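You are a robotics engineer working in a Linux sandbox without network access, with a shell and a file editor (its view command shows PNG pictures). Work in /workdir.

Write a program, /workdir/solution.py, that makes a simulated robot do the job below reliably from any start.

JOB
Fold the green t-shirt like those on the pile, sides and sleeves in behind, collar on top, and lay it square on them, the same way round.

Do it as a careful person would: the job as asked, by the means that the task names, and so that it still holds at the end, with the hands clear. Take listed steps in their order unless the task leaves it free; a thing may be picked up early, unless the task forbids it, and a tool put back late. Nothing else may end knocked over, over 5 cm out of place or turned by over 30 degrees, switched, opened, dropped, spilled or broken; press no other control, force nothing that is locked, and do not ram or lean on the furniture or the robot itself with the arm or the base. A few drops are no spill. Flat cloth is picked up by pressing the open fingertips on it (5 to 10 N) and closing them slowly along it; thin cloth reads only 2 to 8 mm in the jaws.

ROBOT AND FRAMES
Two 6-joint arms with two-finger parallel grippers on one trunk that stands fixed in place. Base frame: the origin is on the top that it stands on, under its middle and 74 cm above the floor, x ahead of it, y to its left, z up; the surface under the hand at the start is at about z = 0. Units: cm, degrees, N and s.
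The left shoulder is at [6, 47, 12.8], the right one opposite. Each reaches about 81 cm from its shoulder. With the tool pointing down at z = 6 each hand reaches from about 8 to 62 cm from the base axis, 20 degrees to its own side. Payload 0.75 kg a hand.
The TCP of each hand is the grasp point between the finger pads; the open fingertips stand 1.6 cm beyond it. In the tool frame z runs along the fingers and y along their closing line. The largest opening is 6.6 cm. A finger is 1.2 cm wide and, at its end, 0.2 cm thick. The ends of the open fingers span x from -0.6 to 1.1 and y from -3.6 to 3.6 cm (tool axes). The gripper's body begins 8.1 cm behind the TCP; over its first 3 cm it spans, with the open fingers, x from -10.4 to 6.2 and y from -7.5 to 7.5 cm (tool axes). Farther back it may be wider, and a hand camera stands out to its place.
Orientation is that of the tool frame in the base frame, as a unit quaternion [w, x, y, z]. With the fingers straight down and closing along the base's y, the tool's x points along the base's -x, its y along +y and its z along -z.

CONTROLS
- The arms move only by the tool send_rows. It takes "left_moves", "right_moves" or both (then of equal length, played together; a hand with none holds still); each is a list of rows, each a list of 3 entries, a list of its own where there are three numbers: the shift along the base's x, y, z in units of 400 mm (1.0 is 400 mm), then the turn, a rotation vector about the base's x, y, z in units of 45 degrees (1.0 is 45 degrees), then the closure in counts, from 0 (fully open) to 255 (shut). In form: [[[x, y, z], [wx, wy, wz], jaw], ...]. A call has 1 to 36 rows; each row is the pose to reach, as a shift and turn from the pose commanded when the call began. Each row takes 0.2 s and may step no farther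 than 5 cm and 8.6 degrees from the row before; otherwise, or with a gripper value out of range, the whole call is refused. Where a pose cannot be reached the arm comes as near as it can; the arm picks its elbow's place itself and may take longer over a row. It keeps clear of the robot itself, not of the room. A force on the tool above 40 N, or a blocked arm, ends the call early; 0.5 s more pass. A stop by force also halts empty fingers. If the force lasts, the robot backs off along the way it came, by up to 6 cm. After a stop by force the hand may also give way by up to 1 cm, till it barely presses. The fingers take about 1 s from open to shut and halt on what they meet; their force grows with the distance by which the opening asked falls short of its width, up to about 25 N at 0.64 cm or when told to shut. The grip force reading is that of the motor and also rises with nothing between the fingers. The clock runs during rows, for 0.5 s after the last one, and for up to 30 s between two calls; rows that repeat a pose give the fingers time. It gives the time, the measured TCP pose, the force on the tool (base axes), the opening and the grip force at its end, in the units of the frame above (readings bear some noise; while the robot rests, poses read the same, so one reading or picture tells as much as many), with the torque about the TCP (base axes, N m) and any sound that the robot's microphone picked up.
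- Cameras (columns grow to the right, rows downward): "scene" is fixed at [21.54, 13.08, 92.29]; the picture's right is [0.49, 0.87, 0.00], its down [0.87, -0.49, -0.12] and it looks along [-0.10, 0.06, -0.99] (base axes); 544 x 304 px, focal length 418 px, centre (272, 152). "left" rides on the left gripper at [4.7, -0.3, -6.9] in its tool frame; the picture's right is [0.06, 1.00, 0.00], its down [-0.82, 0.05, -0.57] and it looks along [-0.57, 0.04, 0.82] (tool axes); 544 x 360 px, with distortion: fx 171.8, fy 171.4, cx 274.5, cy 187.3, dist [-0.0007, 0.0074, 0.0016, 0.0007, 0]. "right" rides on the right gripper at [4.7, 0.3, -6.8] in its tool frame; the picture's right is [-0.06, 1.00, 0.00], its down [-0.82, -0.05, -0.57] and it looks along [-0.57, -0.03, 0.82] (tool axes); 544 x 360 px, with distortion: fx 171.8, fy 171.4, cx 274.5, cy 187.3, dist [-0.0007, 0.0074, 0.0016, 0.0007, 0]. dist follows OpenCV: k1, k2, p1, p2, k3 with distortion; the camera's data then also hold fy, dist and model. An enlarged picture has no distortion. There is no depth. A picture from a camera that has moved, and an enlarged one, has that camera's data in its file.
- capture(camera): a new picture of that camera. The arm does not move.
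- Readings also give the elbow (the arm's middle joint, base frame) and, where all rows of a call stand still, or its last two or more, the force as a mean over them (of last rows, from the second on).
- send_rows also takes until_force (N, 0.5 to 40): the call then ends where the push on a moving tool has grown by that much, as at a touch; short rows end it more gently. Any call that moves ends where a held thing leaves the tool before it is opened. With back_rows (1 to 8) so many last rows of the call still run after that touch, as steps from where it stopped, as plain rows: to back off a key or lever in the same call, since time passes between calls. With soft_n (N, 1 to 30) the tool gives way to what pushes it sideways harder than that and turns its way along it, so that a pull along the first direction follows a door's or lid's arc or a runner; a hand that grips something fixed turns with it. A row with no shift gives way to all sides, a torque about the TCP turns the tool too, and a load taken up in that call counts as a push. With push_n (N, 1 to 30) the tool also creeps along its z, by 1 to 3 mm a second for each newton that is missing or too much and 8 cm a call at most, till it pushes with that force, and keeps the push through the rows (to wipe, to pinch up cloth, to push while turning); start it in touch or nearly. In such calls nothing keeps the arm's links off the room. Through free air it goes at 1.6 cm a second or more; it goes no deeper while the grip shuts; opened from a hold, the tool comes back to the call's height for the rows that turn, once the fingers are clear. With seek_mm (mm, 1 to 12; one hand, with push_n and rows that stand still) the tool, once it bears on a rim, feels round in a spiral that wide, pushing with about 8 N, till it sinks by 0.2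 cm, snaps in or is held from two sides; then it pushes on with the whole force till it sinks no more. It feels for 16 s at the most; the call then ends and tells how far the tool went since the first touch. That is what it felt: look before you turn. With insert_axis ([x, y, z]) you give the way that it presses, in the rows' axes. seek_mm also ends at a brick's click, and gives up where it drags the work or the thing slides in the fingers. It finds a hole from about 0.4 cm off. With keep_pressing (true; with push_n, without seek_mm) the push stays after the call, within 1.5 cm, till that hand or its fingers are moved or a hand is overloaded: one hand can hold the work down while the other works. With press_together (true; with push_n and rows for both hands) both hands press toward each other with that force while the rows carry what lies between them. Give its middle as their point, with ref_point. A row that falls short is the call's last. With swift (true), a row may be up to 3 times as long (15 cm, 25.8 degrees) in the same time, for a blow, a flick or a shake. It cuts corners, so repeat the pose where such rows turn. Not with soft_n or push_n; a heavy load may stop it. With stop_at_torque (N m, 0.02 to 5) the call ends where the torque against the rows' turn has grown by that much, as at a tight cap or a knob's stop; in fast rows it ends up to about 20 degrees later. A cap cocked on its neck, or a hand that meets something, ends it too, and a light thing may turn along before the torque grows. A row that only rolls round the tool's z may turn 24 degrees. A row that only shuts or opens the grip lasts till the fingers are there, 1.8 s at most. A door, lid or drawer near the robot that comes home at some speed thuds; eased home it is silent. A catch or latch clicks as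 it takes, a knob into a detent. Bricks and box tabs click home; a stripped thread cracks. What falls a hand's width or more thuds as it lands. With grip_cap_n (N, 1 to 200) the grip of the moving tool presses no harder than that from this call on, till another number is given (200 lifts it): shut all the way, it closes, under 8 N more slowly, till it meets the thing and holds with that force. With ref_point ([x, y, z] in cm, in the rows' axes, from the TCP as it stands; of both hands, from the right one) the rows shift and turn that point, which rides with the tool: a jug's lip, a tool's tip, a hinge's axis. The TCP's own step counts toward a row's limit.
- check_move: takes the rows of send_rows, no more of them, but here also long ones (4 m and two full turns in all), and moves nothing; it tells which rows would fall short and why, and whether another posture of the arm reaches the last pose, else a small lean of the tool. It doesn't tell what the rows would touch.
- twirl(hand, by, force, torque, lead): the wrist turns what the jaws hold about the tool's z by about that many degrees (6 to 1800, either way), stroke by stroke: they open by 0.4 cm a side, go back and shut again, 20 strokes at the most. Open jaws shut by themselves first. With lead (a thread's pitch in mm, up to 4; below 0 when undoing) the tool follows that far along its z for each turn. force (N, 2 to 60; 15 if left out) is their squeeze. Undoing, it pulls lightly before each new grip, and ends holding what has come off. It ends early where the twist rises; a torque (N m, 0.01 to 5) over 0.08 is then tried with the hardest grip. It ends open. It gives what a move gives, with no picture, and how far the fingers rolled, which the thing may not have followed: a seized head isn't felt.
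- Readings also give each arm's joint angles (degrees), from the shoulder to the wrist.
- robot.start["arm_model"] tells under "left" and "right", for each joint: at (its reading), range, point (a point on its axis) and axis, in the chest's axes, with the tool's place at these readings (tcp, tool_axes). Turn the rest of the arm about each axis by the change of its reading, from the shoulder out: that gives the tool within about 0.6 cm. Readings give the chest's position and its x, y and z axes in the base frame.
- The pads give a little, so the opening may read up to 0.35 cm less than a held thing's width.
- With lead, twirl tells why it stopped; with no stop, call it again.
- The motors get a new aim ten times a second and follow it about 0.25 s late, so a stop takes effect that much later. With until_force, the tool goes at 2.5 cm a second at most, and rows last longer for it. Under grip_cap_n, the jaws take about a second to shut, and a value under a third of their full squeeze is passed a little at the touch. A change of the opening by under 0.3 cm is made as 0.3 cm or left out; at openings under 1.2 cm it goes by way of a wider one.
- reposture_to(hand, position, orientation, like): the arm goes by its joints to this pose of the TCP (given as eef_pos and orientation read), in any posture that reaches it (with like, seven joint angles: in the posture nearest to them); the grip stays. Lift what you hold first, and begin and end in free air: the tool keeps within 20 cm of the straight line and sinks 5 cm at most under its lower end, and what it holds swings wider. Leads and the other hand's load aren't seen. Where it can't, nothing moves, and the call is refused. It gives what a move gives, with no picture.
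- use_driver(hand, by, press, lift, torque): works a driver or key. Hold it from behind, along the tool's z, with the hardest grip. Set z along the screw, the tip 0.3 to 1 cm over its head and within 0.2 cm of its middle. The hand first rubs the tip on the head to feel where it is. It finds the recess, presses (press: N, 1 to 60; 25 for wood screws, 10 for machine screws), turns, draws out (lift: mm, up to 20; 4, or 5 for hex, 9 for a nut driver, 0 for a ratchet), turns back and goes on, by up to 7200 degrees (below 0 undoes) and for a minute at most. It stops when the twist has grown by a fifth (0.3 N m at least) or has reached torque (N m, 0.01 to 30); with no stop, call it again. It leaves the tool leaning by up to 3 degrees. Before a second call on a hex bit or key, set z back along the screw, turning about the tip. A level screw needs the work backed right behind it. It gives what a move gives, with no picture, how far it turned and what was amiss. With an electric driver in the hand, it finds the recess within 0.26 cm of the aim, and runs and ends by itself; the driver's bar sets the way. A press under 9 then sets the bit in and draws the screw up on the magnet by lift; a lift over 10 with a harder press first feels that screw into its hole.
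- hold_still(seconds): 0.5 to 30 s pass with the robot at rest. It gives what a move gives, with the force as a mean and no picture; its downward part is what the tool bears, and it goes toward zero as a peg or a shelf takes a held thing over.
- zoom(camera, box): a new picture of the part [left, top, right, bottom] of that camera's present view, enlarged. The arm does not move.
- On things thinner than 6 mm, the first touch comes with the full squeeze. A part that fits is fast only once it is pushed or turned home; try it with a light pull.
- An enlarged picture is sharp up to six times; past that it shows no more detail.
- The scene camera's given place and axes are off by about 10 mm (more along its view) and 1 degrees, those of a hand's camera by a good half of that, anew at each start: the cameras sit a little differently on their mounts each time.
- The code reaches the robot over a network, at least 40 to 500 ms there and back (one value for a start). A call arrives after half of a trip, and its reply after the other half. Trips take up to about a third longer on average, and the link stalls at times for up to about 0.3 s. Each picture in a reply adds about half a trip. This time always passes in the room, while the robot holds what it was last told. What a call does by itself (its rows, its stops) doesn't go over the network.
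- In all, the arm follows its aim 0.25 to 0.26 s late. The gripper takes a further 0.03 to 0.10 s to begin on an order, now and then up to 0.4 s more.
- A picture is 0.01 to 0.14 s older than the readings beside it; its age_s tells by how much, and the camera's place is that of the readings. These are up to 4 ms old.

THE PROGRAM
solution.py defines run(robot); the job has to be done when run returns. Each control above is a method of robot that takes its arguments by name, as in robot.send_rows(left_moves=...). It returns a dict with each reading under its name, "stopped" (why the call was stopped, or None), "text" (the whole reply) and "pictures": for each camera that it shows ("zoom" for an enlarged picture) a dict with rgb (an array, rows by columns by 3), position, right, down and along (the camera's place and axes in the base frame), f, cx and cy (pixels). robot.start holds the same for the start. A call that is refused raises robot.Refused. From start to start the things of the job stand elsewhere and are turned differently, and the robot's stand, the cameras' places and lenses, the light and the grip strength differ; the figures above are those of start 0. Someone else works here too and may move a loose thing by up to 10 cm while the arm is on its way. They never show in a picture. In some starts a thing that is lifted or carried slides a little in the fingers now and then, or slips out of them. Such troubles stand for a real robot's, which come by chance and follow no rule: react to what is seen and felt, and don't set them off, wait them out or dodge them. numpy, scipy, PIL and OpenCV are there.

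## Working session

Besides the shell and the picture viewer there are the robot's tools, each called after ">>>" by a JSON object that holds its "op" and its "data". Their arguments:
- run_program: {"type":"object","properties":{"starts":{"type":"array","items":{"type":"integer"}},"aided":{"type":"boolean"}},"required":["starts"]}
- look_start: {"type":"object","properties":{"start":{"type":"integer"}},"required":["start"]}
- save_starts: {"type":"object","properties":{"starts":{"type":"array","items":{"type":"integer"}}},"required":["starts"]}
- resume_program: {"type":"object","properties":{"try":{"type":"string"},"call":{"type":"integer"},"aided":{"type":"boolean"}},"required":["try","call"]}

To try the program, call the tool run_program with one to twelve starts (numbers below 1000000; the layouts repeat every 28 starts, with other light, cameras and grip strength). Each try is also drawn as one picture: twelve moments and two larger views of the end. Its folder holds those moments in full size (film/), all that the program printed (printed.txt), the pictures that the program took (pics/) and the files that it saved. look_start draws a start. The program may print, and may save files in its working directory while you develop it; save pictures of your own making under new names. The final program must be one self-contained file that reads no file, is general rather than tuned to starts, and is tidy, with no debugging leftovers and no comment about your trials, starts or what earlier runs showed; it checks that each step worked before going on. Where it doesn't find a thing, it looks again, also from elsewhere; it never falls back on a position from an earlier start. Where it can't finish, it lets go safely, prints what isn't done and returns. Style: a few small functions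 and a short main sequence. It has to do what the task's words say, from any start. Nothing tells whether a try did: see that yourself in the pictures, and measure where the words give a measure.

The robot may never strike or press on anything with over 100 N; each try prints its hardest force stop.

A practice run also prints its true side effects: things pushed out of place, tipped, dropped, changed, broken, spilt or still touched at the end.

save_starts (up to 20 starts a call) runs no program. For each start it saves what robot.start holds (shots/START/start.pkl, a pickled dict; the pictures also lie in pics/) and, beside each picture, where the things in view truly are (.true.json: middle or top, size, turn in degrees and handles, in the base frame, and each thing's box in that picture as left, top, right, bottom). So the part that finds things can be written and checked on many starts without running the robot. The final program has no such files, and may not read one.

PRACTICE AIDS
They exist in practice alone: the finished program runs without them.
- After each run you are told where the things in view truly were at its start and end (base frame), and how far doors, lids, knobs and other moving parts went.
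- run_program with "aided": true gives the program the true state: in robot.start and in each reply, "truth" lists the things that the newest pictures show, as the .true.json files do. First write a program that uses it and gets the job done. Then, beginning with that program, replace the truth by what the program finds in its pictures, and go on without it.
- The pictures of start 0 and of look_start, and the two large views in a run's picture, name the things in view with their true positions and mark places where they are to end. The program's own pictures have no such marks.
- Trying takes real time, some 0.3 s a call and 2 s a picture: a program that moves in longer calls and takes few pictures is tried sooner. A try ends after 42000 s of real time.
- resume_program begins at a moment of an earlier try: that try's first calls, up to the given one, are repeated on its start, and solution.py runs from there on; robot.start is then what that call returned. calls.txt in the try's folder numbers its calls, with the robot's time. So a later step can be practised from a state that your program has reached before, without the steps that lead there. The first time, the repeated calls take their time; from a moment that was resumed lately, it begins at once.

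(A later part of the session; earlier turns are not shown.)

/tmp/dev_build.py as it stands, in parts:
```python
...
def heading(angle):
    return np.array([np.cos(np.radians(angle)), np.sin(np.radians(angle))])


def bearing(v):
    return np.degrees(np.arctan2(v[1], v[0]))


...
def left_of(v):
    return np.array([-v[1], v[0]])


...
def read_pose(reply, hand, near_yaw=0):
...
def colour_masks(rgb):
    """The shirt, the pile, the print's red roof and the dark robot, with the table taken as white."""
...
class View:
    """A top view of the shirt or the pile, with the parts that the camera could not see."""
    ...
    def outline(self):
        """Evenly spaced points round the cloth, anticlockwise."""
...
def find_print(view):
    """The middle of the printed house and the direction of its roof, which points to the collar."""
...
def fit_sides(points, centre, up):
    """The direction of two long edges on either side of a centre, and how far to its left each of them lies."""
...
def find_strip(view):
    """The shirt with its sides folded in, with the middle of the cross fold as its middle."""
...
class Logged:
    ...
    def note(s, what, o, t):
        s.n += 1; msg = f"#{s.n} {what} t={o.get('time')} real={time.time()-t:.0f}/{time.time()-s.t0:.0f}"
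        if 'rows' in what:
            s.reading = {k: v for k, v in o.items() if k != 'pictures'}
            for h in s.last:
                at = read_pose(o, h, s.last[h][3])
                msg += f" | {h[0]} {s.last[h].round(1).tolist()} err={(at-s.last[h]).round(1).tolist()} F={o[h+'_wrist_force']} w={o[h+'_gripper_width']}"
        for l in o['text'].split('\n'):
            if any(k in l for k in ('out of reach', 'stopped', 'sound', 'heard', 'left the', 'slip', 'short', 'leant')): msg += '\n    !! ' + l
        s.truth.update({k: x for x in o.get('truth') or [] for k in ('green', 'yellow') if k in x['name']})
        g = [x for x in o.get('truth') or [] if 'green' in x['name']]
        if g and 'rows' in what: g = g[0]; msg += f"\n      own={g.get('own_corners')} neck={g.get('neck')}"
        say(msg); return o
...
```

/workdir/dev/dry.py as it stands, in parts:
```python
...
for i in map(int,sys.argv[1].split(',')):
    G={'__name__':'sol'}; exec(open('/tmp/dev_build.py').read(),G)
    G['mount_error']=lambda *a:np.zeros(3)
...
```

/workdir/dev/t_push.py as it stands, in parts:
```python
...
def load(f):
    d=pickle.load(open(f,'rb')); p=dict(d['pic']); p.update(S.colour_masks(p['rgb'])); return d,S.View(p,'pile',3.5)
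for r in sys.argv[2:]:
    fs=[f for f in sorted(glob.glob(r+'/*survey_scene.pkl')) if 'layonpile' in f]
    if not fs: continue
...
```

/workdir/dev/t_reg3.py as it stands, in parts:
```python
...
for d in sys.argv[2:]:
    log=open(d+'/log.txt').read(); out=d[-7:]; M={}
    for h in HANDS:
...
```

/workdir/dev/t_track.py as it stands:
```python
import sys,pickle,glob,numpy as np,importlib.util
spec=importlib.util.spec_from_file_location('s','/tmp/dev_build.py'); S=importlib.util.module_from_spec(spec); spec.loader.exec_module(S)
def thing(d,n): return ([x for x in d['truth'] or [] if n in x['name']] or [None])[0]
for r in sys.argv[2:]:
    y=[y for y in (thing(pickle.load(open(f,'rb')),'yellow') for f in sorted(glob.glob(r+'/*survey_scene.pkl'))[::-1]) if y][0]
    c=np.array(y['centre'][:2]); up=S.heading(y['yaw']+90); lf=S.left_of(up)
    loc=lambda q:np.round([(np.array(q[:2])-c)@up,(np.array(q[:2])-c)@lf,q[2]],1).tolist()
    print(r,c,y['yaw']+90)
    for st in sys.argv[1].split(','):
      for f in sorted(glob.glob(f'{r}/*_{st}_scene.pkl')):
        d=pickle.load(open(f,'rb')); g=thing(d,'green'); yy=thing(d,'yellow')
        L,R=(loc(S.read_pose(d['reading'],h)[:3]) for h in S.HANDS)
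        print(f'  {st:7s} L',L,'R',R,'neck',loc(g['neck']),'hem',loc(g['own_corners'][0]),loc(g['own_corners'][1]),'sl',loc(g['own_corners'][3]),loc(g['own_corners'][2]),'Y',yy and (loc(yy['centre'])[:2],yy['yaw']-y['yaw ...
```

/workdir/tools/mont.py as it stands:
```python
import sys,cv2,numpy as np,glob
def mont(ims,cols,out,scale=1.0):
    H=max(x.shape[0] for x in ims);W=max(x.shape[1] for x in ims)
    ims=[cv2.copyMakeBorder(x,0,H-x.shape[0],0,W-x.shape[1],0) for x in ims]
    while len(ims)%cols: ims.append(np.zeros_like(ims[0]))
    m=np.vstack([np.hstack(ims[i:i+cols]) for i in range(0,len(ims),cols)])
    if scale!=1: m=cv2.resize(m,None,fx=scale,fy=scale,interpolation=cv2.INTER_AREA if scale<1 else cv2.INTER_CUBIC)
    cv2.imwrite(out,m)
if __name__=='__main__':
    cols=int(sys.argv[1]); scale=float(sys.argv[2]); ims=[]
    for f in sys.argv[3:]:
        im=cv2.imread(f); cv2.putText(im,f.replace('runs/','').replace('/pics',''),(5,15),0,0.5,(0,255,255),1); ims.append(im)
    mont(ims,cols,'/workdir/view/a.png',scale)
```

View /workdir/view/b.png

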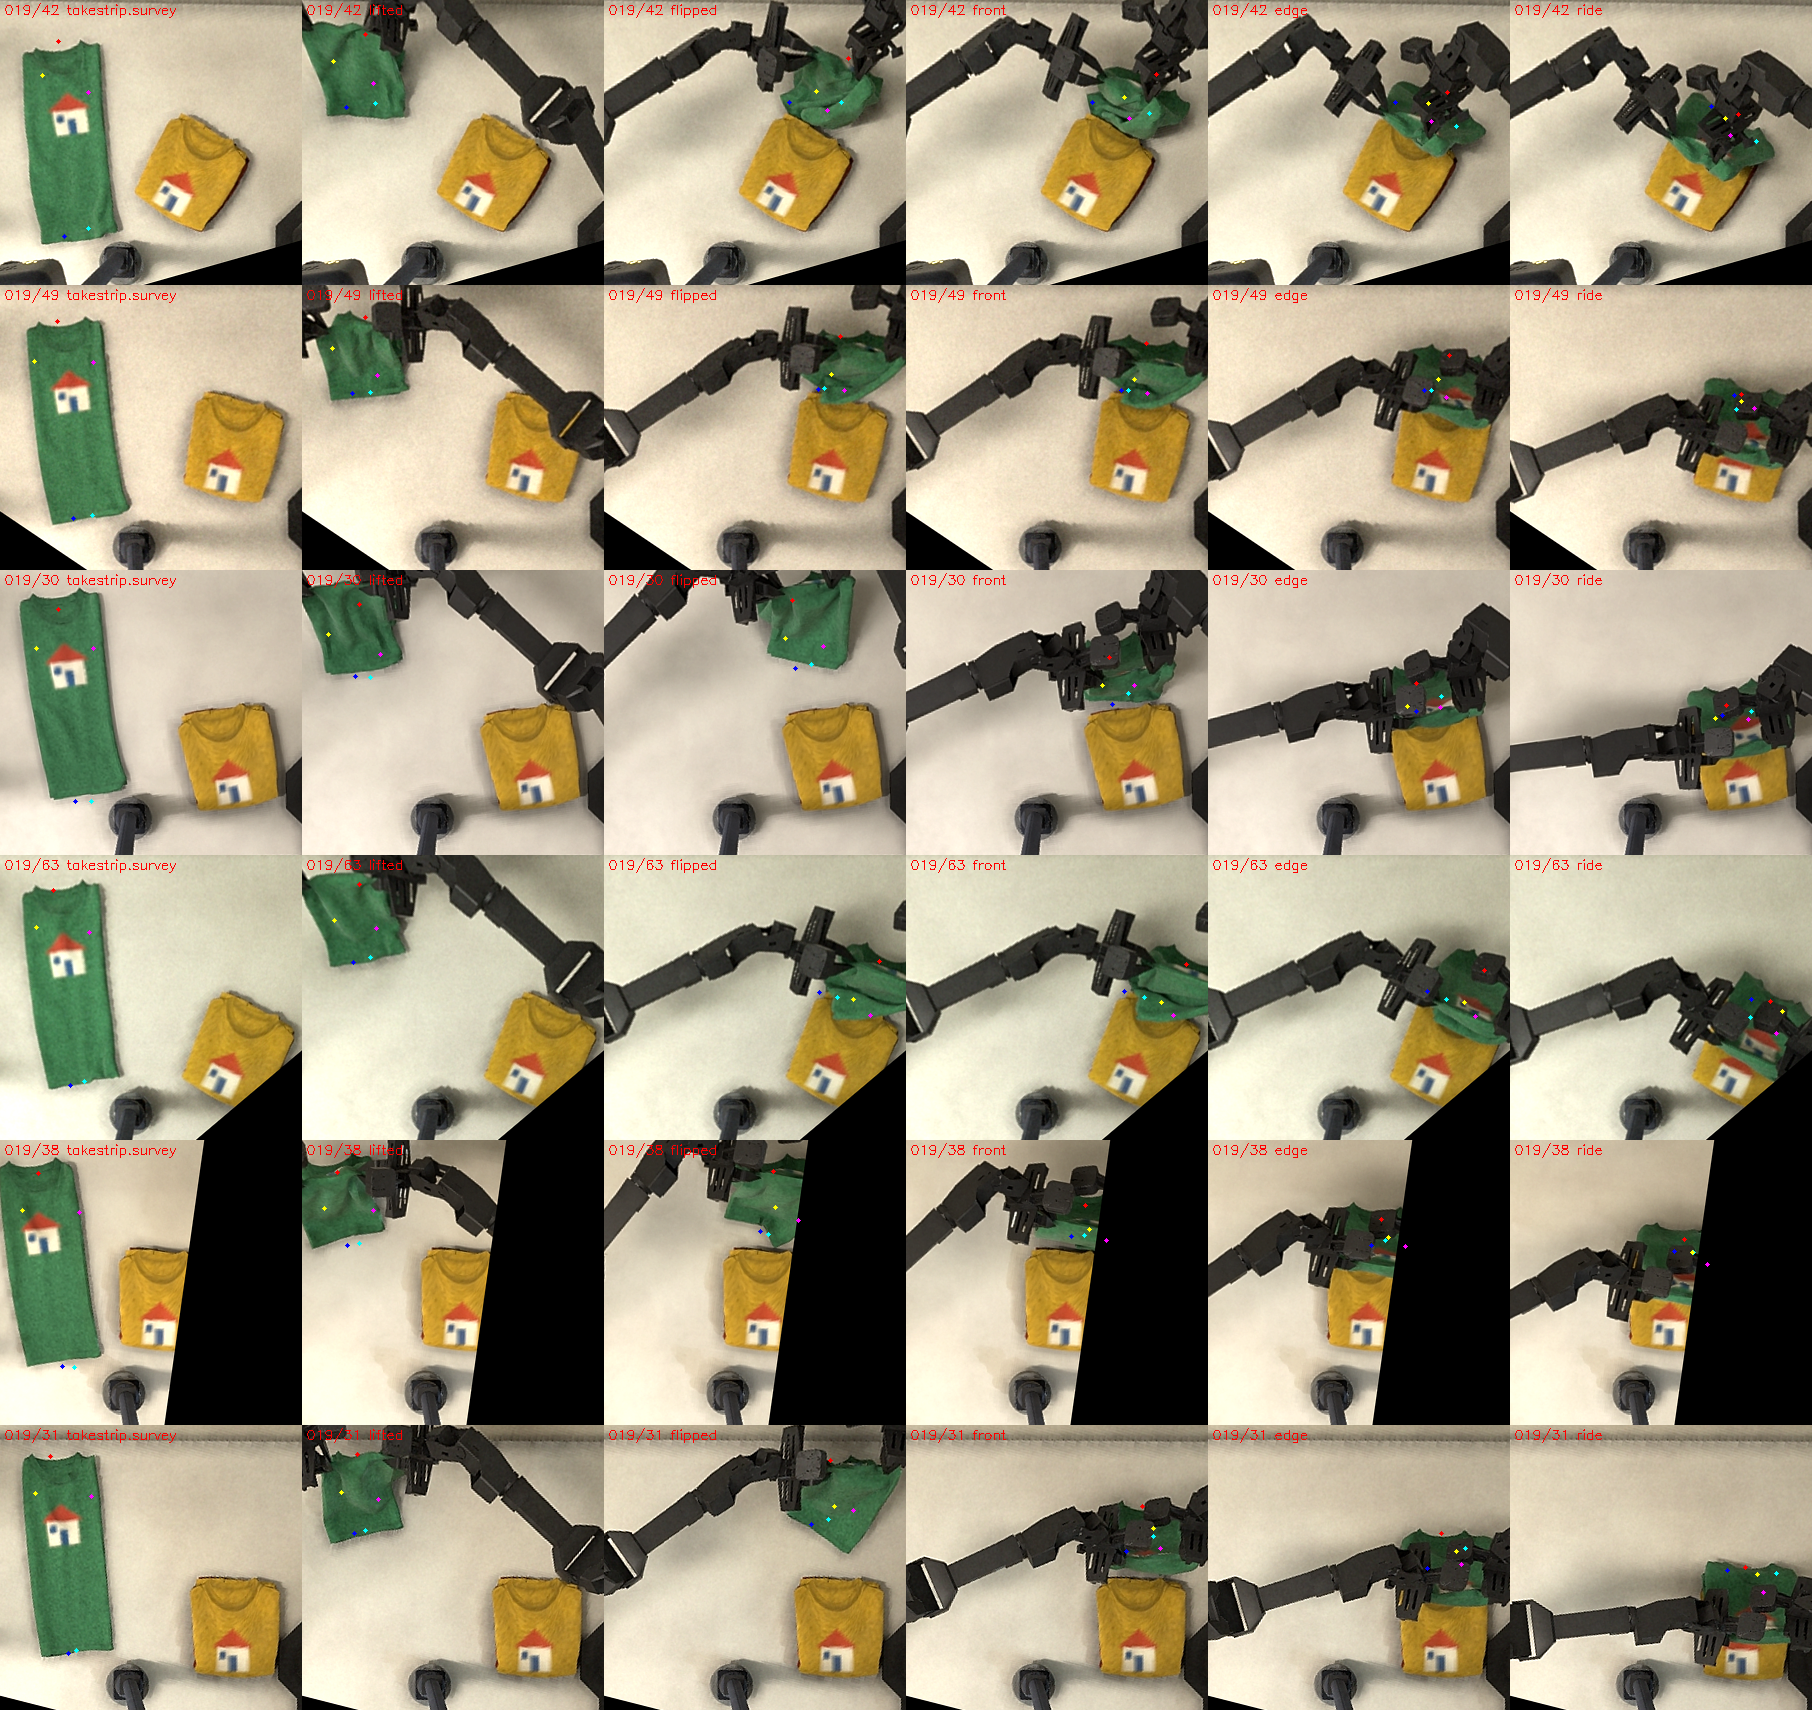

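```bash
cd /workdir; R=$(for s in 34 40 41 50 37 33; do echo runs/019_start$s; done); K=4.2 python3 dev/t_seq.py view/b.png takestrip.survey,lifted,flipped,front,edge,ride $R; python3 dev/t_track.py lifted,flipped,front,edge,ride,short $R | sed 's/, /,/g' | cut -c1-200
```

```text
runs/019_start34 [ 16.4 -23.8] -16.0
  lifted  L [15.2,52.4,16.5] R [19.1,41.5,16.9] neck [26.6,49.5,0.4] hem [8.0,43.7,0.2] [14.0,39.0,0.1] sl [15.9,42.0,0.4] [16.7,50.2,1.3] Y None
  flipped L [1.5,47.2,14.3] R [5.6,35.6,13.7] neck [18.1,48.8,0.2] hem [4.4,42.4,0.2] [8.6,36.7,0.1] sl [10.6,39.8,1.6] [13.4,47.1,0.1] Y ([0.0,0.0],0.0)
  front   L [16.3,5.5,13.1] R [16.4,-6.3,13.4] neck [26.0,8.9,0.3] hem [12.6,7.5,0.2] [16.6,3.2,0.2] sl [19.3,-0.7,1.6] [21.9,6.8,0.1] Y ([0.0,0.0],0.0)
  edge    L [6.6,5.4,13.1] R [6.4,-6.7,13.1] neck [24.8,0.8,0.2] hem [12.7,6.5,0.2] [16.8,0.6,0.5] sl [16.3,-3.6,3.1] [20.5,1.3,0.1] Y ([0.0,0.0],0.0)
  ride    L [-2.4,5.2,13.1] R [-2.5,-6.6,13.1] neck [14.5,-0.3,0.3] hem [13.6,5.3,2.0] [12.9,-4.4,3.2] sl [9.6,-4.6,6.7] [12.6,-0.3,2.5] Y ([-0.7,-0.1],-3.0)
  short   L [-7.2,5.8,6.8] R [-7.2,-6.4,6.2] neck [13.7,-0.6,2.5] hem [12.8,5.0,4.1] [11.1,-4.5,4.8] sl [6.5,-4.5,6.5] [11.6,-0.4,3.9] Y ([-0.7,-0.1],-3.0)
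runs/019_start40 [ 20.1 -22.4] 17.0
  lifted  L [36.9,35.3,16.2] R [36.1,25.4,15.4] neck [44.3,27.3,0.2] hem [26.6,36.4,0.2] [26.4,29.8,0.2] sl [30.5,26.9,0.1] [38.8,35.9,1.8] Y ([0.0,0.0],0.0)
  flipped L [21.6,37.9,14.1] R [20.9,27.6,14.1] neck [37.2,30.4,0.2] hem [24.3,36.6,0.2] [24.0,30.4,0.2] sl [27.6,26.0,0.7] [30.6,36.5,1.2] Y ([0.0,0.0],0.0)
  front   L [17.2,6.5,13.5] R [17.5,-3.7,12.7] neck [31.3,3.7,0.2] hem [14.8,7.3,0.2] [17.1,0.2,0.2] sl [22.2,-3.9,0.1] [22.9,7.1,0.5] Y ([0.0,0.0],0.0)
  edge    L [6.6,5.6,13.6] R [7.0,-4.6,13.7] neck [24.0,-2.6,0.2] hem [13.5,5.5,0.2] [14.4,-2.0,0.2] sl [16.0,-6.8,1.7] [17.9,3.5,2.0] Y ([0.0,0.0],0.0)
  ride    L [-2.5,6.1,12.2] R [-2.4,-4.2,13.3] neck [14.8,-3.2,0.7] hem [13.5,4.2,2.5] [13.0,-3.2,4.2] sl [10.2,-7.5,5.4] [12.3,2.8,5.9] Y ([0.0,0.0],0.0)
  short   L [-6.8,5.4,7.8] R [-6.8,-4.9,7.0] neck [14.1,-3.3,2.6] hem [12.3,4.1,4.5] [11.0,-3.4,5.1] sl [7.9,-7.7,5.2] [9.5,2.6,6.5] Y ([0.0,0.0],0.0)
runs/019_start41 [ 11.4 -22.2] 10.0
  lifted  L [40.9,38.5,16.0] R [40.8,25.9,14.9] neck [49.6,31.8,0.2] hem [31.1,35.5,0.2] [30.6,30.9,0.1] sl [39.3,28.1,0.9] [41.7,36.5,1.1] Y None
  flipped L [26.0,39.9,13.8] R [25.5,27.0,13.2] neck [41.3,34.2,0.2] hem [27.4,37.3,0.2] [28.0,32.3,0.1] sl [31.2,29.1,0.8] [35.1,36.1,1.0] Y ([0.0,0.0],0.0)
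  front   L [18.3,6.0,13.8] R [18.2,-6.3,13.4] neck [30.6,3.6,0.2] hem [16.2,4.8,0.2] [17.7,1.5,1.1] sl [21.6,-3.3,0.1] [24.2,4.3,0.9] Y ([0.0,0.0],0.0)
  edge    L [7.0,5.9,16.2] R [7.1,-6.8,15.5] neck [20.6,1.5,0.2] hem [14.0,3.5,0.2] [15.3,-2.2,1.2] sl [14.8,-4.1,4.4] [16.3,2.6,2.8] Y ([0.0,0.0],0.0)
  ride    L [0.6,6.0,15.8] R [1.0,-6.6,15.6] neck [15.2,0.8,0.7] hem [14.4,3.4,3.3] [13.7,-4.6,3.7] sl [10.7,-4.6,6.5] [13.1,2.1,5.4] Y ([0.0,0.0],0.0)
  short   L [-6.1,6.0,6.7] R [-6.0,-6.5,6.2] neck [13.4,-0.1,3.1] hem [12.1,2.6,5.2] [11.1,-5.4,5.5] sl [7.0,-5.3,6.3] [10.1,1.3,6.4] Y ([0.0,0.0],0.0)
runs/019_start50 [  4.8 -24.3] 0.0
  lifted  L [39.5,47.2,15.8] R [43.0,36.4,13.8] neck [49.9,40.5,0.2] hem [31.0,45.7,0.2] [31.0,38.7,0.2] sl [39.2,36.3,0.1] [40.8,47.4,2.4] Y None
  flipped L [24.4,45.7,13.4] R [27.9,34.4,13.2] neck [41.8,40.4,0.2] hem [29.3,45.5,0.1] [28.2,39.9,0.2] sl [33.1,34.2,1.7] [34.1,44.3,0.9] Y None
  front   L [18.8,7.2,13.7] R [19.1,-4.4,13.3] neck [31.8,1.4,0.2] hem [19.4,8.4,0.2] [18.2,4.7,1.3] sl [21.8,-4.2,0.1] [24.1,5.6,0.5] Y ([0.0,0.0],0.0)
  edge    L [7.8,6.7,16.3] R [8.2,-5.0,15.7] neck [20.8,-1.2,0.2] hem [16.6,7.9,0.5] [16.3,0.9,2.0] sl [14.7,-4.6,3.5] [15.6,3.7,2.5] Y ([0.0,0.0],0.0)
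  ride    L [1.4,6.8,15.9] R [1.4,-5.1,15.6] neck [17.0,-2.6,2.1] hem [13.8,6.3,2.1] [13.9,-1.0,5.6] sl [10.5,-5.4,5.9] [12.6,2.4,5.3] Y ([0.0,0.0],0.0)
  short   L [-5.4,6.9,6.6] R [-5.4,-5.1,6.7] neck [14.2,-3.3,3.5] hem [12.8,5.7,3.8] [11.0,-1.8,6.7] sl [7.5,-5.9,5.3] [10.2,1.9,6.3] Y ([0.0,0.0],0.0)
runs/019_start37 [ 11.1 -21.7] -19.0
  lifted  L [17.6,52.6,16.3] R [23.4,42.5,15.2] neck [29.0,50.9,0.2] hem [11.4,45.2,0.2] [13.8,40.3,0.1] sl [18.3,41.3,0.2] [19.1,50.5,1.0] Y None
  flipped L [4.3,45.5,14.1] R [10.1,35.0,13.9] neck [20.3,48.2,0.2] hem [9.4,43.5,0.1] [12.6,38.7,0.2] sl [15.9,40.2,1.0] [15.0,44.4,0.1] Y ([0.0,0.0],0.0)
  front   L [17.4,6.3,13.8] R [17.5,-5.3,13.4] neck [27.5,6.0,0.2] hem [15.0,3.6,0.2] [16.2,-2.0,0.2] sl [20.7,-1.8,0.5] [21.6,3.3,0.1] Y ([0.0,0.0],0.0)
  edge    L [6.6,6.1,16.1] R [6.5,-5.5,15.5] neck [21.0,-0.5,0.2] hem [13.9,2.0,0.2] [14.0,-4.5,0.2] sl [14.0,-5.1,3.1] [15.5,-1.2,1.0] Y ([0.0,0.0],0.0)
  ride    L [0.2,6.3,15.7] R [0.4,-5.6,15.6] neck [15.9,-0.8,0.2] hem [13.5,1.8,2.3] [13.5,-5.2,3.1] sl [10.9,-5.5,5.5] [13.0,-1.6,3.8] Y ([0.0,0.0],0.0)
  short   L [-6.9,6.8,6.5] R [-6.8,-5.4,6.4] neck [13.8,-1.0,2.5] hem [12.3,1.7,4.9] [11.4,-5.4,5.2] sl [8.0,-5.5,5.1] [10.8,-1.9,5.1] Y ([0.0,0.0],0.0)
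runs/019_start33 [ 17.  -21.8] 29.0
  lifted  L [46.3,24.6,16.9] R [42.0,15.2,15.4] neck [51.6,15.9,0.2] hem [35.4,26.5,0.2] [33.6,20.1,0.1] sl [38.9,19.4,0.4] [49.0,24.9,1.8] Y None
  flipped L [32.3,29.9,14.4] R [27.5,20.5,14.0] neck [44.6,19.8,0.2] hem [32.9,26.5,0.2] [30.8,20.5,0.2] sl [34.6,19.0,0.7] [40.1,26.3,1.1] Y ([0.0,0.0],0.0)
  front   L [16.3,5.8,13.6] R [16.4,-4.2,13.3] neck [30.7,3.1,0.2] hem [17.0,3.3,0.2] [17.4,-2.4,0.2] sl [22.0,-3.0,0.4] [23.4,6.3,1.2] Y ([0.0,0.0],0.0)
  edge    L [5.0,5.7,13.4] R [5.2,-4.5,13.3] neck [22.7,-0.0,0.2] hem [13.4,1.5,0.2] [17.1,-6.4,0.2] sl [14.9,-5.1,2.6] [17.0,4.1,1.6] Y ([0.0,0.0],0.0)
  ride    L [-3.5,5.4,13.0] R [-3.4,-4.8,13.1] neck [14.0,-0.6,0.9] hem [13.3,0.5,2.6] [11.9,-8.1,3.2] sl [8.4,-5.8,4.8] [10.9,3.3,5.5] Y ([-0.3,0.2],-2.0)
  short   L [-7.8,5.2,7.5] R [-7.9,-4.8,6.2] neck [12.5,-0.5,2.1] hem [11.7,0.5,3.5] [9.8,-8.4,3.8] sl [6.2,-5.8,4.7] [8.6,3.3,5.5] Y ([-1.6,0.6],-6.0)
```

View /workdir/view/b.png

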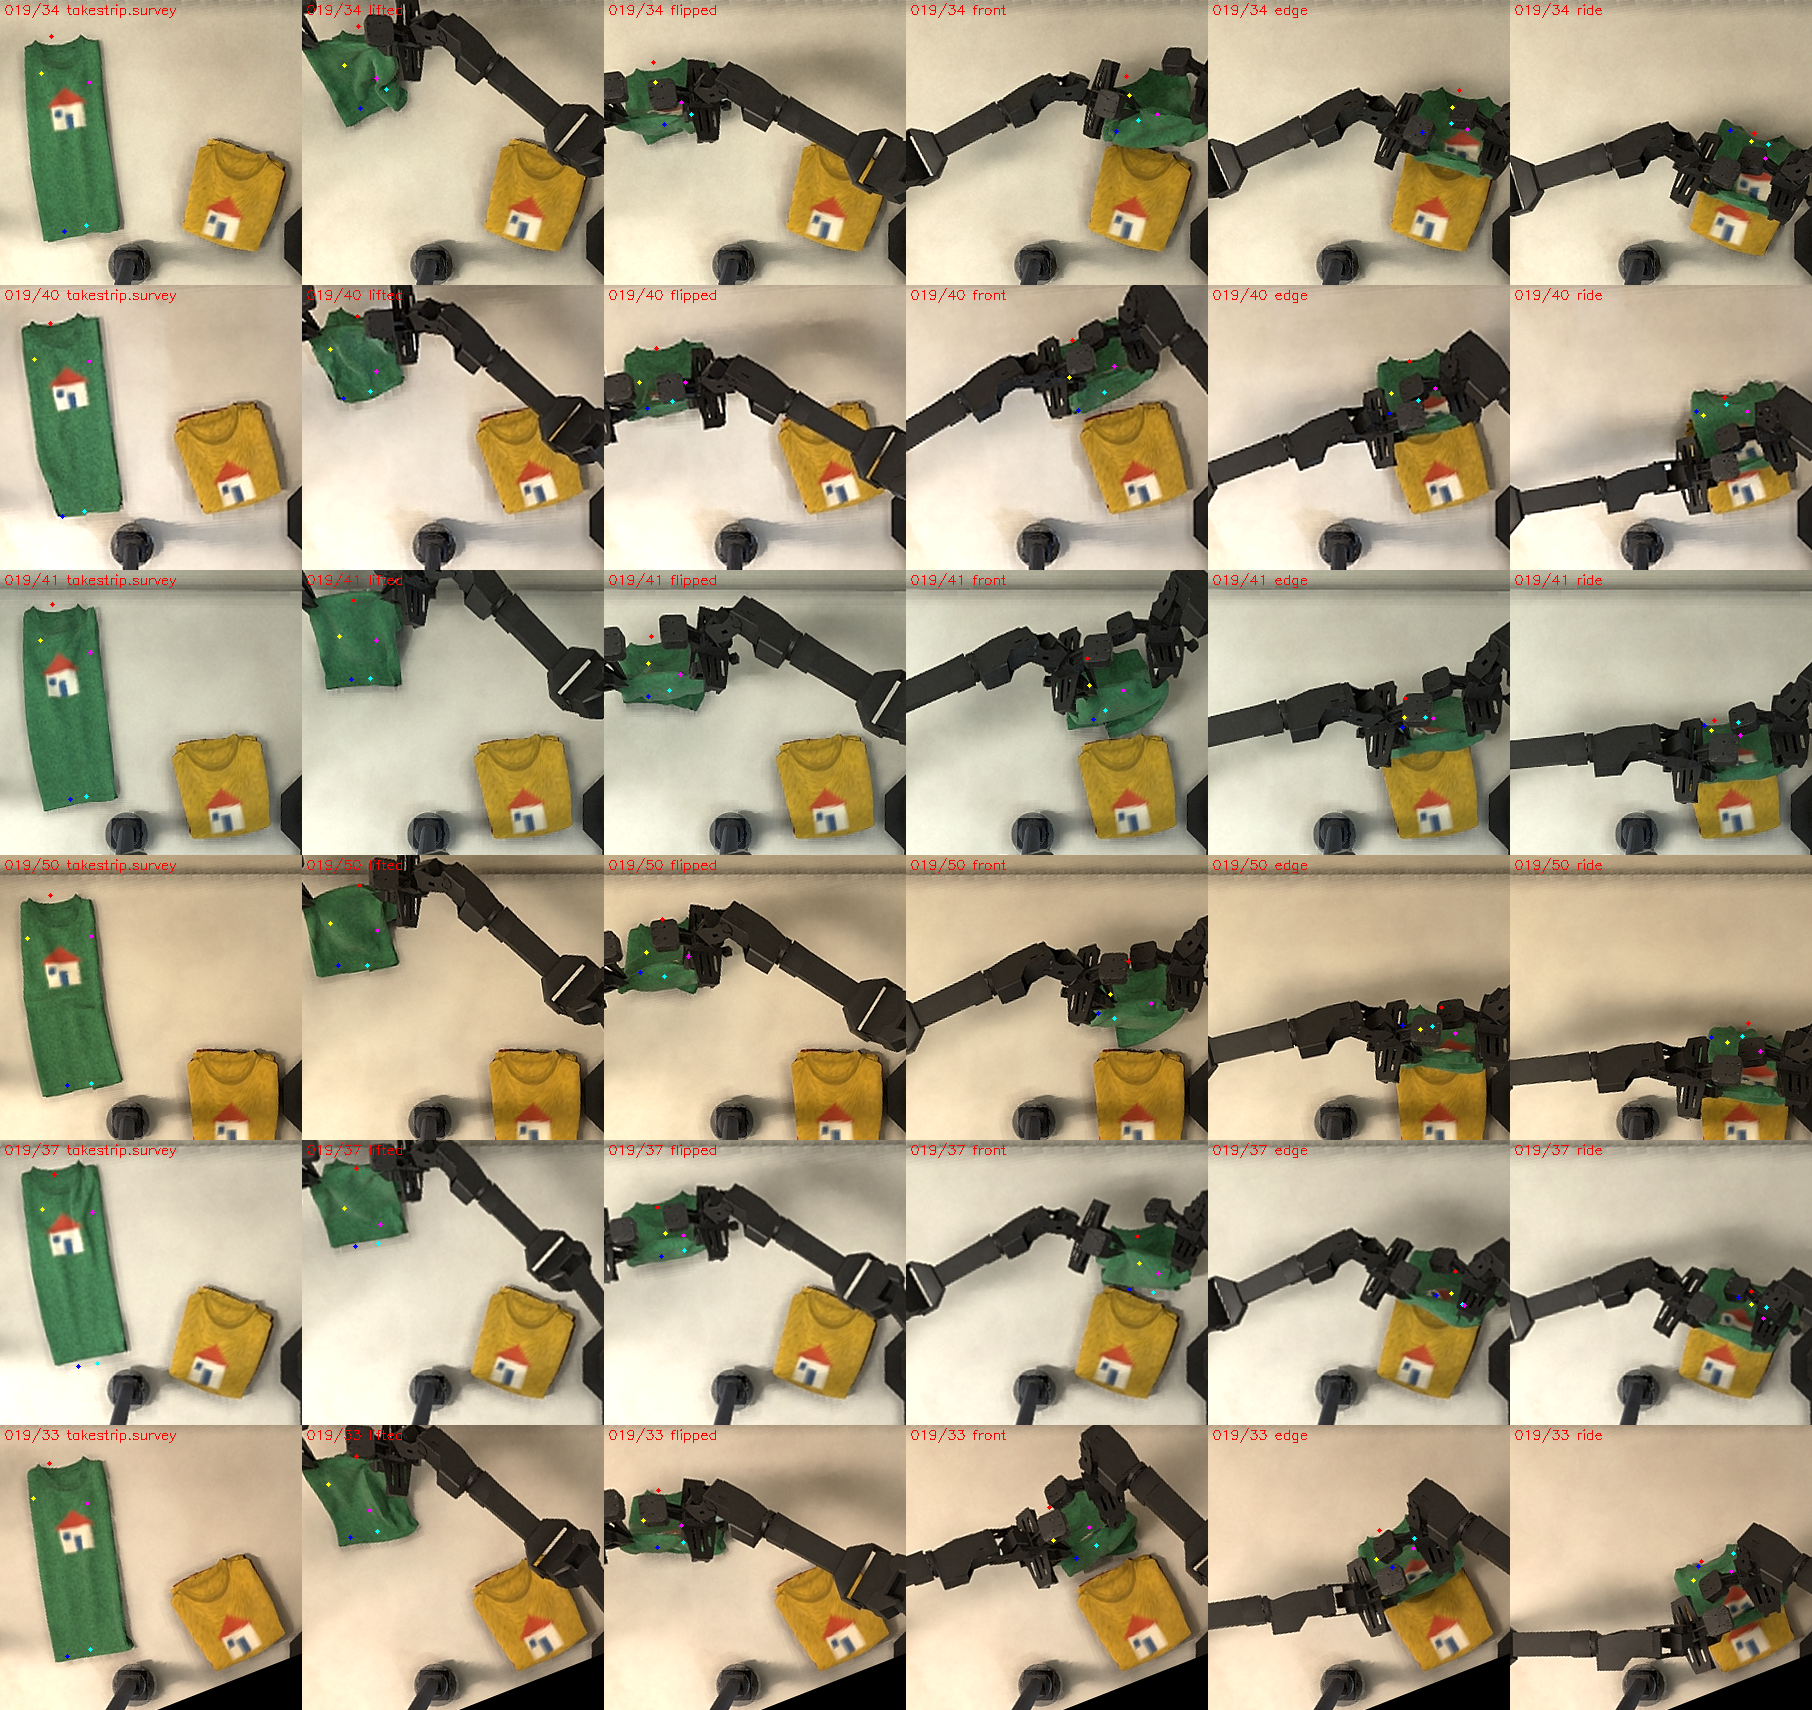

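```bash
cd /workdir; cat > dev/t_skew.py <<'EOF'
import sys,pickle,glob,re,numpy as np,importlib.util
spec=importlib.util.spec_from_file_location('s','/tmp/dev_build.py'); S=importlib.util.module_from_spec(spec); spec.loader.exec_module(S)
def thing(d,n): return ([x for x in d['truth'] or [] if n in x['name']] or [None])[0]
def nums(s): return [float(x) for x in re.findall(r'-?\d+\.\d*',s.replace('float64',''))]
rows=[]
for r in sys.argv[1:]:
    L=open(r+'/log.txt').read().split('\n')
    i=[k for k,l in enumerate(L) if l.startswith('DROPS')][-1]
    regs=[l for l in L[:i] if l.startswith('REG')][-2:]; oL,oR=[np.array(nums(l)[:2]) for l in regs]
    pile=nums([l for l in L if l.startswith('PILE')][-1]); pup=np.array(pile[2:4])
    j=[k for k,l in enumerate(L) if l.startswith('GRASP')][-1]; g=nums(L[j]); pL,eL,wL,pR,eR,wR=np.array(g[:6]),np.array(g[6:9]),g[9],np.array(g[10:16]),np.array(g[16:19]),g[19]
    sreg=[np.array(nums(l)[:2]) for l in L[:j] if l.startswith('REG')][-2:]
    y=[y for y in (thing(pickle.load(open(f,'rb')),'yellow') for f in sorted(glob.glob(r+'/*survey_scene.pkl'))[::-1]) if y][0]
    up=S.heading(y['yaw']+90); lf=S.left_of(up)
    f=(glob.glob(r+'/*_short_scene.pkl') or glob.glob(r+'/*_placed_scene.pkl'))[0]; d=pickle.load(open(f,'rb')); gr=thing(d,'green')
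    hL,hR=(S.read_pose(d['reading'],h) for h in S.HANDS); mid=(hL+hR)[:2]/2
    c=np.array(gr['corners'])[:,:2]-mid; a,b=c@up,c@lf; rear=np.argsort(a)[:2]; rear=rear[np.argsort(-b[rear])]
    neck=(np.array(gr['neck'][:2])-mid)@lf; rmid=b[rear].mean(); hem=(np.array(gr['own_corners'])[:2,:2].mean(0)-mid)@lf
    ds=pickle.load(open([f for f in sorted(glob.glob(r+'/*survey_scene.pkl')) if 'takestrip' in f][-1],'rb')); gs=thing(ds,'green')
    p=dict(ds['pic']); p.update(S.colour_masks(p['rgb'])); v=S.View(p,'shirt',1)
    try:
        st=S.find_strip(v); o=v.outline(); al=(o-st.middle)@st.up
        top=S.fit_sides(o[(al>0)&(al<18)],st.middle,st.up)[0]; bot=S.fit_sides(o[(al<0)&(al>-18)],st.middle,st.up)[0]; pu=S.find_print(v)[1]
        bt,bb,bp=(S.bearing(x)-S.bearing(st.up) for x in (top,bot,pu)); sup=st.up
    except Exception as e: bt=bb=bp=0; sup=S.heading(6)
    rows.append([neck-rmid,a[rear[1]]-a[rear[0]],(oR-oL)@up,(hR-hL)[:2]@up,(eR-eL)[:2]@sup,(sreg[1]-sreg[0])@sup,bt,bb,bp,wR-wL,S.bearing(pup)-y['yaw']-90,hem-rmid,rmid])
    print(r[5:].ljust(12),' '.join(f'{x:6.1f}' for x in rows[-1]))
print('             neck  rear  hover  hands  gerr   sreg   top    bot   print  width  pileang  hem   rmid')
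A=np.array(rows); print('mean        ',' '.join(f'{x:6.2f}' for x in A.mean(0))); print('corr        ',' '.join(f'{x:6.2f}' for x in np.corrcoef(A.T)[0])); np.save('/tmp/skew.npy',A)
EOF
python3 dev/t_skew.py $(ls runs/01[89]_start*/*placed* | xargs -n1 dirname)
```

```text
018_start0     -3.2   -2.0    0.5   -0.7   -0.3   -1.0    8.9    2.6   -0.9   -0.0   -2.9   -3.9    0.3
018_start10    -3.8   -2.1   -1.1   -0.3   -0.3   -2.2   -0.6    1.2   -3.3    0.1   -1.4   -1.7   -0.3
018_start11    -1.2   -1.4   -0.1   -0.4   -0.0    0.5   -0.9    3.3    3.2   -0.0    1.1   -2.7    0.1
018_start14     1.3   -0.3   -0.4    0.1    0.5    1.2   -1.1    6.0    2.1   -0.2   -0.1    1.8   -0.5
018_start27    -0.6    0.3    1.2    0.0    0.2    0.5   -0.5    1.6   -0.1   -0.2    1.8   -4.3   -1.0
018_start36    -3.4   -2.9   -0.6   -0.2    0.1    0.3   -0.5    3.1   -1.0    0.0   -0.2   -4.2    0.6
018_start7     -0.2   -1.2    1.0    0.2   -0.1   -0.2   -0.2    0.7    2.5   -0.0    0.1   -1.6    0.8
018_start9     -0.5   -1.1   -0.2   -0.1    0.3   -0.3   -0.8    2.1    1.4   -0.2   -0.5   -3.7   -0.4
019_start30    -0.4   -0.5    0.6   -0.0    0.1   -0.6   -1.4    2.8    3.1    0.1    1.1   -2.8   -1.4
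019_start31    -0.7    0.0    1.2   -0.2   -0.4   -1.8   -0.2    0.9    0.7   -0.2    0.9   -2.3   -0.4
019_start33    -0.5   -1.6   -0.8   -0.1    0.2    0.9   -0.5    0.6    3.4   -0.0    1.0   -3.9   -0.2
019_start34    -1.1   -1.8   -0.8   -0.0   -0.3    0.6   -1.6    2.4    2.5   -0.1    0.2   -0.3    0.8
019_start37    -1.5   -0.8   -0.2    0.1    0.5   -0.3   -1.6    3.4   -0.5    0.2    0.2   -2.4   -0.2
019_start38    -2.8   -2.4   -0.8   -0.3   -0.2   -1.5   -0.3    2.3    2.9    0.0   -2.4   -2.4    0.3
019_start40    -3.2   -1.7   -0.3   -0.0   -0.1   -1.0   -0.7    3.8    2.3   -0.1    1.6    0.4   -0.3
019_start41     0.1   -1.2   -0.1    0.1    0.2   -0.7   -1.2    2.2    2.9   -0.0    0.8   -1.1    0.0
019_start42    -0.4   -2.6   -0.5   -0.1    0.4    1.7   -1.0    2.3    2.1   -0.4   -1.4   -1.7   -0.7
019_start49    -0.5   -1.0    0.8    0.0   -0.1   -0.1   -0.9    2.8    0.6   -0.0    1.1    0.6   -0.3
019_start50    -4.0   -1.7   -1.0    0.0   -0.1   -2.2   -2.3    4.8    0.5   -0.1    1.5    1.3   -0.2
019_start63    -0.8   -0.2    1.1    0.3   -0.2   -0.2   -1.3    1.8    1.9   -0.1    0.9    1.9    0.3
             neck  rear  hover  hands  gerr   sreg   top    bot   print  width  pileang  hem   rmid
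mean          -1.36  -1.31  -0.03  -0.08   0.01  -0.32  -0.43   2.53   1.31  -0.06   0.17  -1.66  -0.12
corr           1.00   0.61   0.41   0.49   0.50   0.62  -0.26  -0.09   0.54  -0.40   0.28   0.11  -0.27
```

```bash
cd /workdir; python3 - <<'EOF'
import numpy as np
A=np.load('/tmp/skew.npy'); n='neck rear hover hands gerr sreg top bot print width pileang hem rmid'.split()
def fit(y,xs):
    X=np.column_stack([np.ones(len(A))]+[A[:,n.index(x)] for x in xs]); Y=A[:,n.index(y)]
    c=np.linalg.lstsq(X,Y,rcond=None)[0]; r=Y-X@c; s=np.sqrt(r@r/(len(A)-len(c))); se=s*np.sqrt(np.diag(np.linalg.inv(X.T@X)))
    print(y,'~',{k:f'{a:.2f}±{b:.2f}' for k,a,b in zip(['1']+xs,c,se)},'rms',s.round(2),'of',Y.std().round(2))
for xs in (['sreg'],['sreg','hover'],['sreg','hover','hands','gerr'],['sreg','hover','print'],['sreg','hover','pileang'],['sreg','hover','print','top','hands']): fit('neck',xs)
fit('rear',['hover','hands']); fit('rear',['hover','hands','sreg']); fit('hem',['sreg','hover','bot'])
EOF
for s in 019_start50 019_start40 019_start38 018_start10 019_start42; do echo $s; grep -E "^REG" runs/$s/log.txt | tail -n 6 | tr '\n' ';' | sed 's/REG //g'; echo; done
```

```text
neck ~ {'1': '-1.09±0.28', 'sreg': '0.84±0.25'} rms 1.2 of 1.45
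neck ~ {'1': '-1.07±0.25', 'sreg': '0.83±0.22', 'hover': '0.78±0.32'} rms 1.07 of 1.45
neck ~ {'1': '-1.05±0.25', 'sreg': '0.56±0.26', 'hover': '0.76±0.31', 'hands': '1.45±1.06', 'gerr': '1.34±1.07'} rms 0.99 of 1.45
neck ~ {'1': '-1.50±0.31', 'sreg': '0.65±0.22', 'hover': '0.76±0.29', 'print': '0.28±0.14'} rms 0.98 of 1.45
neck ~ {'1': '-1.10±0.26', 'sreg': '0.82±0.23', 'hover': '0.71±0.34', 'pileang': '0.13±0.20'} rms 1.09 of 1.45
neck ~ {'1': '-1.38±0.35', 'sreg': '0.61±0.23', 'hover': '0.73±0.35', 'print': '0.23±0.14', 'top': '-0.05±0.16', 'hands': '1.05±1.58'} rms 0.98 of 1.45
rear ~ {'1': '-1.17±0.14', 'hover': '0.72±0.18', 'hands': '1.40±0.59'} rms 0.59 of 0.87
rear ~ {'1': '-1.18±0.15', 'hover': '0.72±0.18', 'hands': '1.47±0.62', 'sreg': '-0.06±0.13'} rms 0.61 of 0.87
hem ~ {'1': '-3.79±0.98', 'sreg': '-0.24±0.40', 'hover': '0.36±0.59', 'bot': '0.81±0.34'} rms 1.88 of 1.96
019_start50
left 3 [ 0.3 -0.7] 1.0;right 3 [-1.9 -0.6] 1.0;left 7 [-0.3 -0.9] 0.97;right 7 [-1.9 -0.6] 1.0;left 3 [ 0.4 -0.9] 1.0;right 3 [-1.9 -0.6] 1.0;
019_start40
left 7 [ 0.1 -1.5] 1.0;right 7 [ 0.4 -3.4] 0.98;left 7 [ 0.9 -1.6] 0.99;right 7 [ 0.5 -2.6] 0.99;left 3 [ 1.2 -1.6] 1.0;right 3 [ 0.3 -2.5] 0.98;
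019_start38
left 7 [ 0.1 -0.3] 1.0;right 7 [-0.7 -1.1] 1.0;left 7 [2.4 1.3] 1.0;right 7 [1.3 1.3] 1.0;left 3 [2.6 1.1] 1.0;right 3 [1.1 1. ] 1.0;
018_start10
left 7 [-1.   0.9] 0.98;right 7 [-2.1  1.3] 1.0;left 7 [-0.1  0.7] 0.97;right 7 [-1.7  0.8] 0.99;left 3 [0.1 1. ] 1.0;right 3 [-2.   0.3] 0.98;
019_start42
left 7 [-2.3 -0.1] 0.96;right 7 [-3.5 -1.3] 0.94;left 7 [-1.3 -0.2] 1.0;right 7 [-0.3 -1.8] 1.0;left 3 [-1.6 -0.3] 1.0;right 3 [ 0.2 -1.5] 1.0;
```

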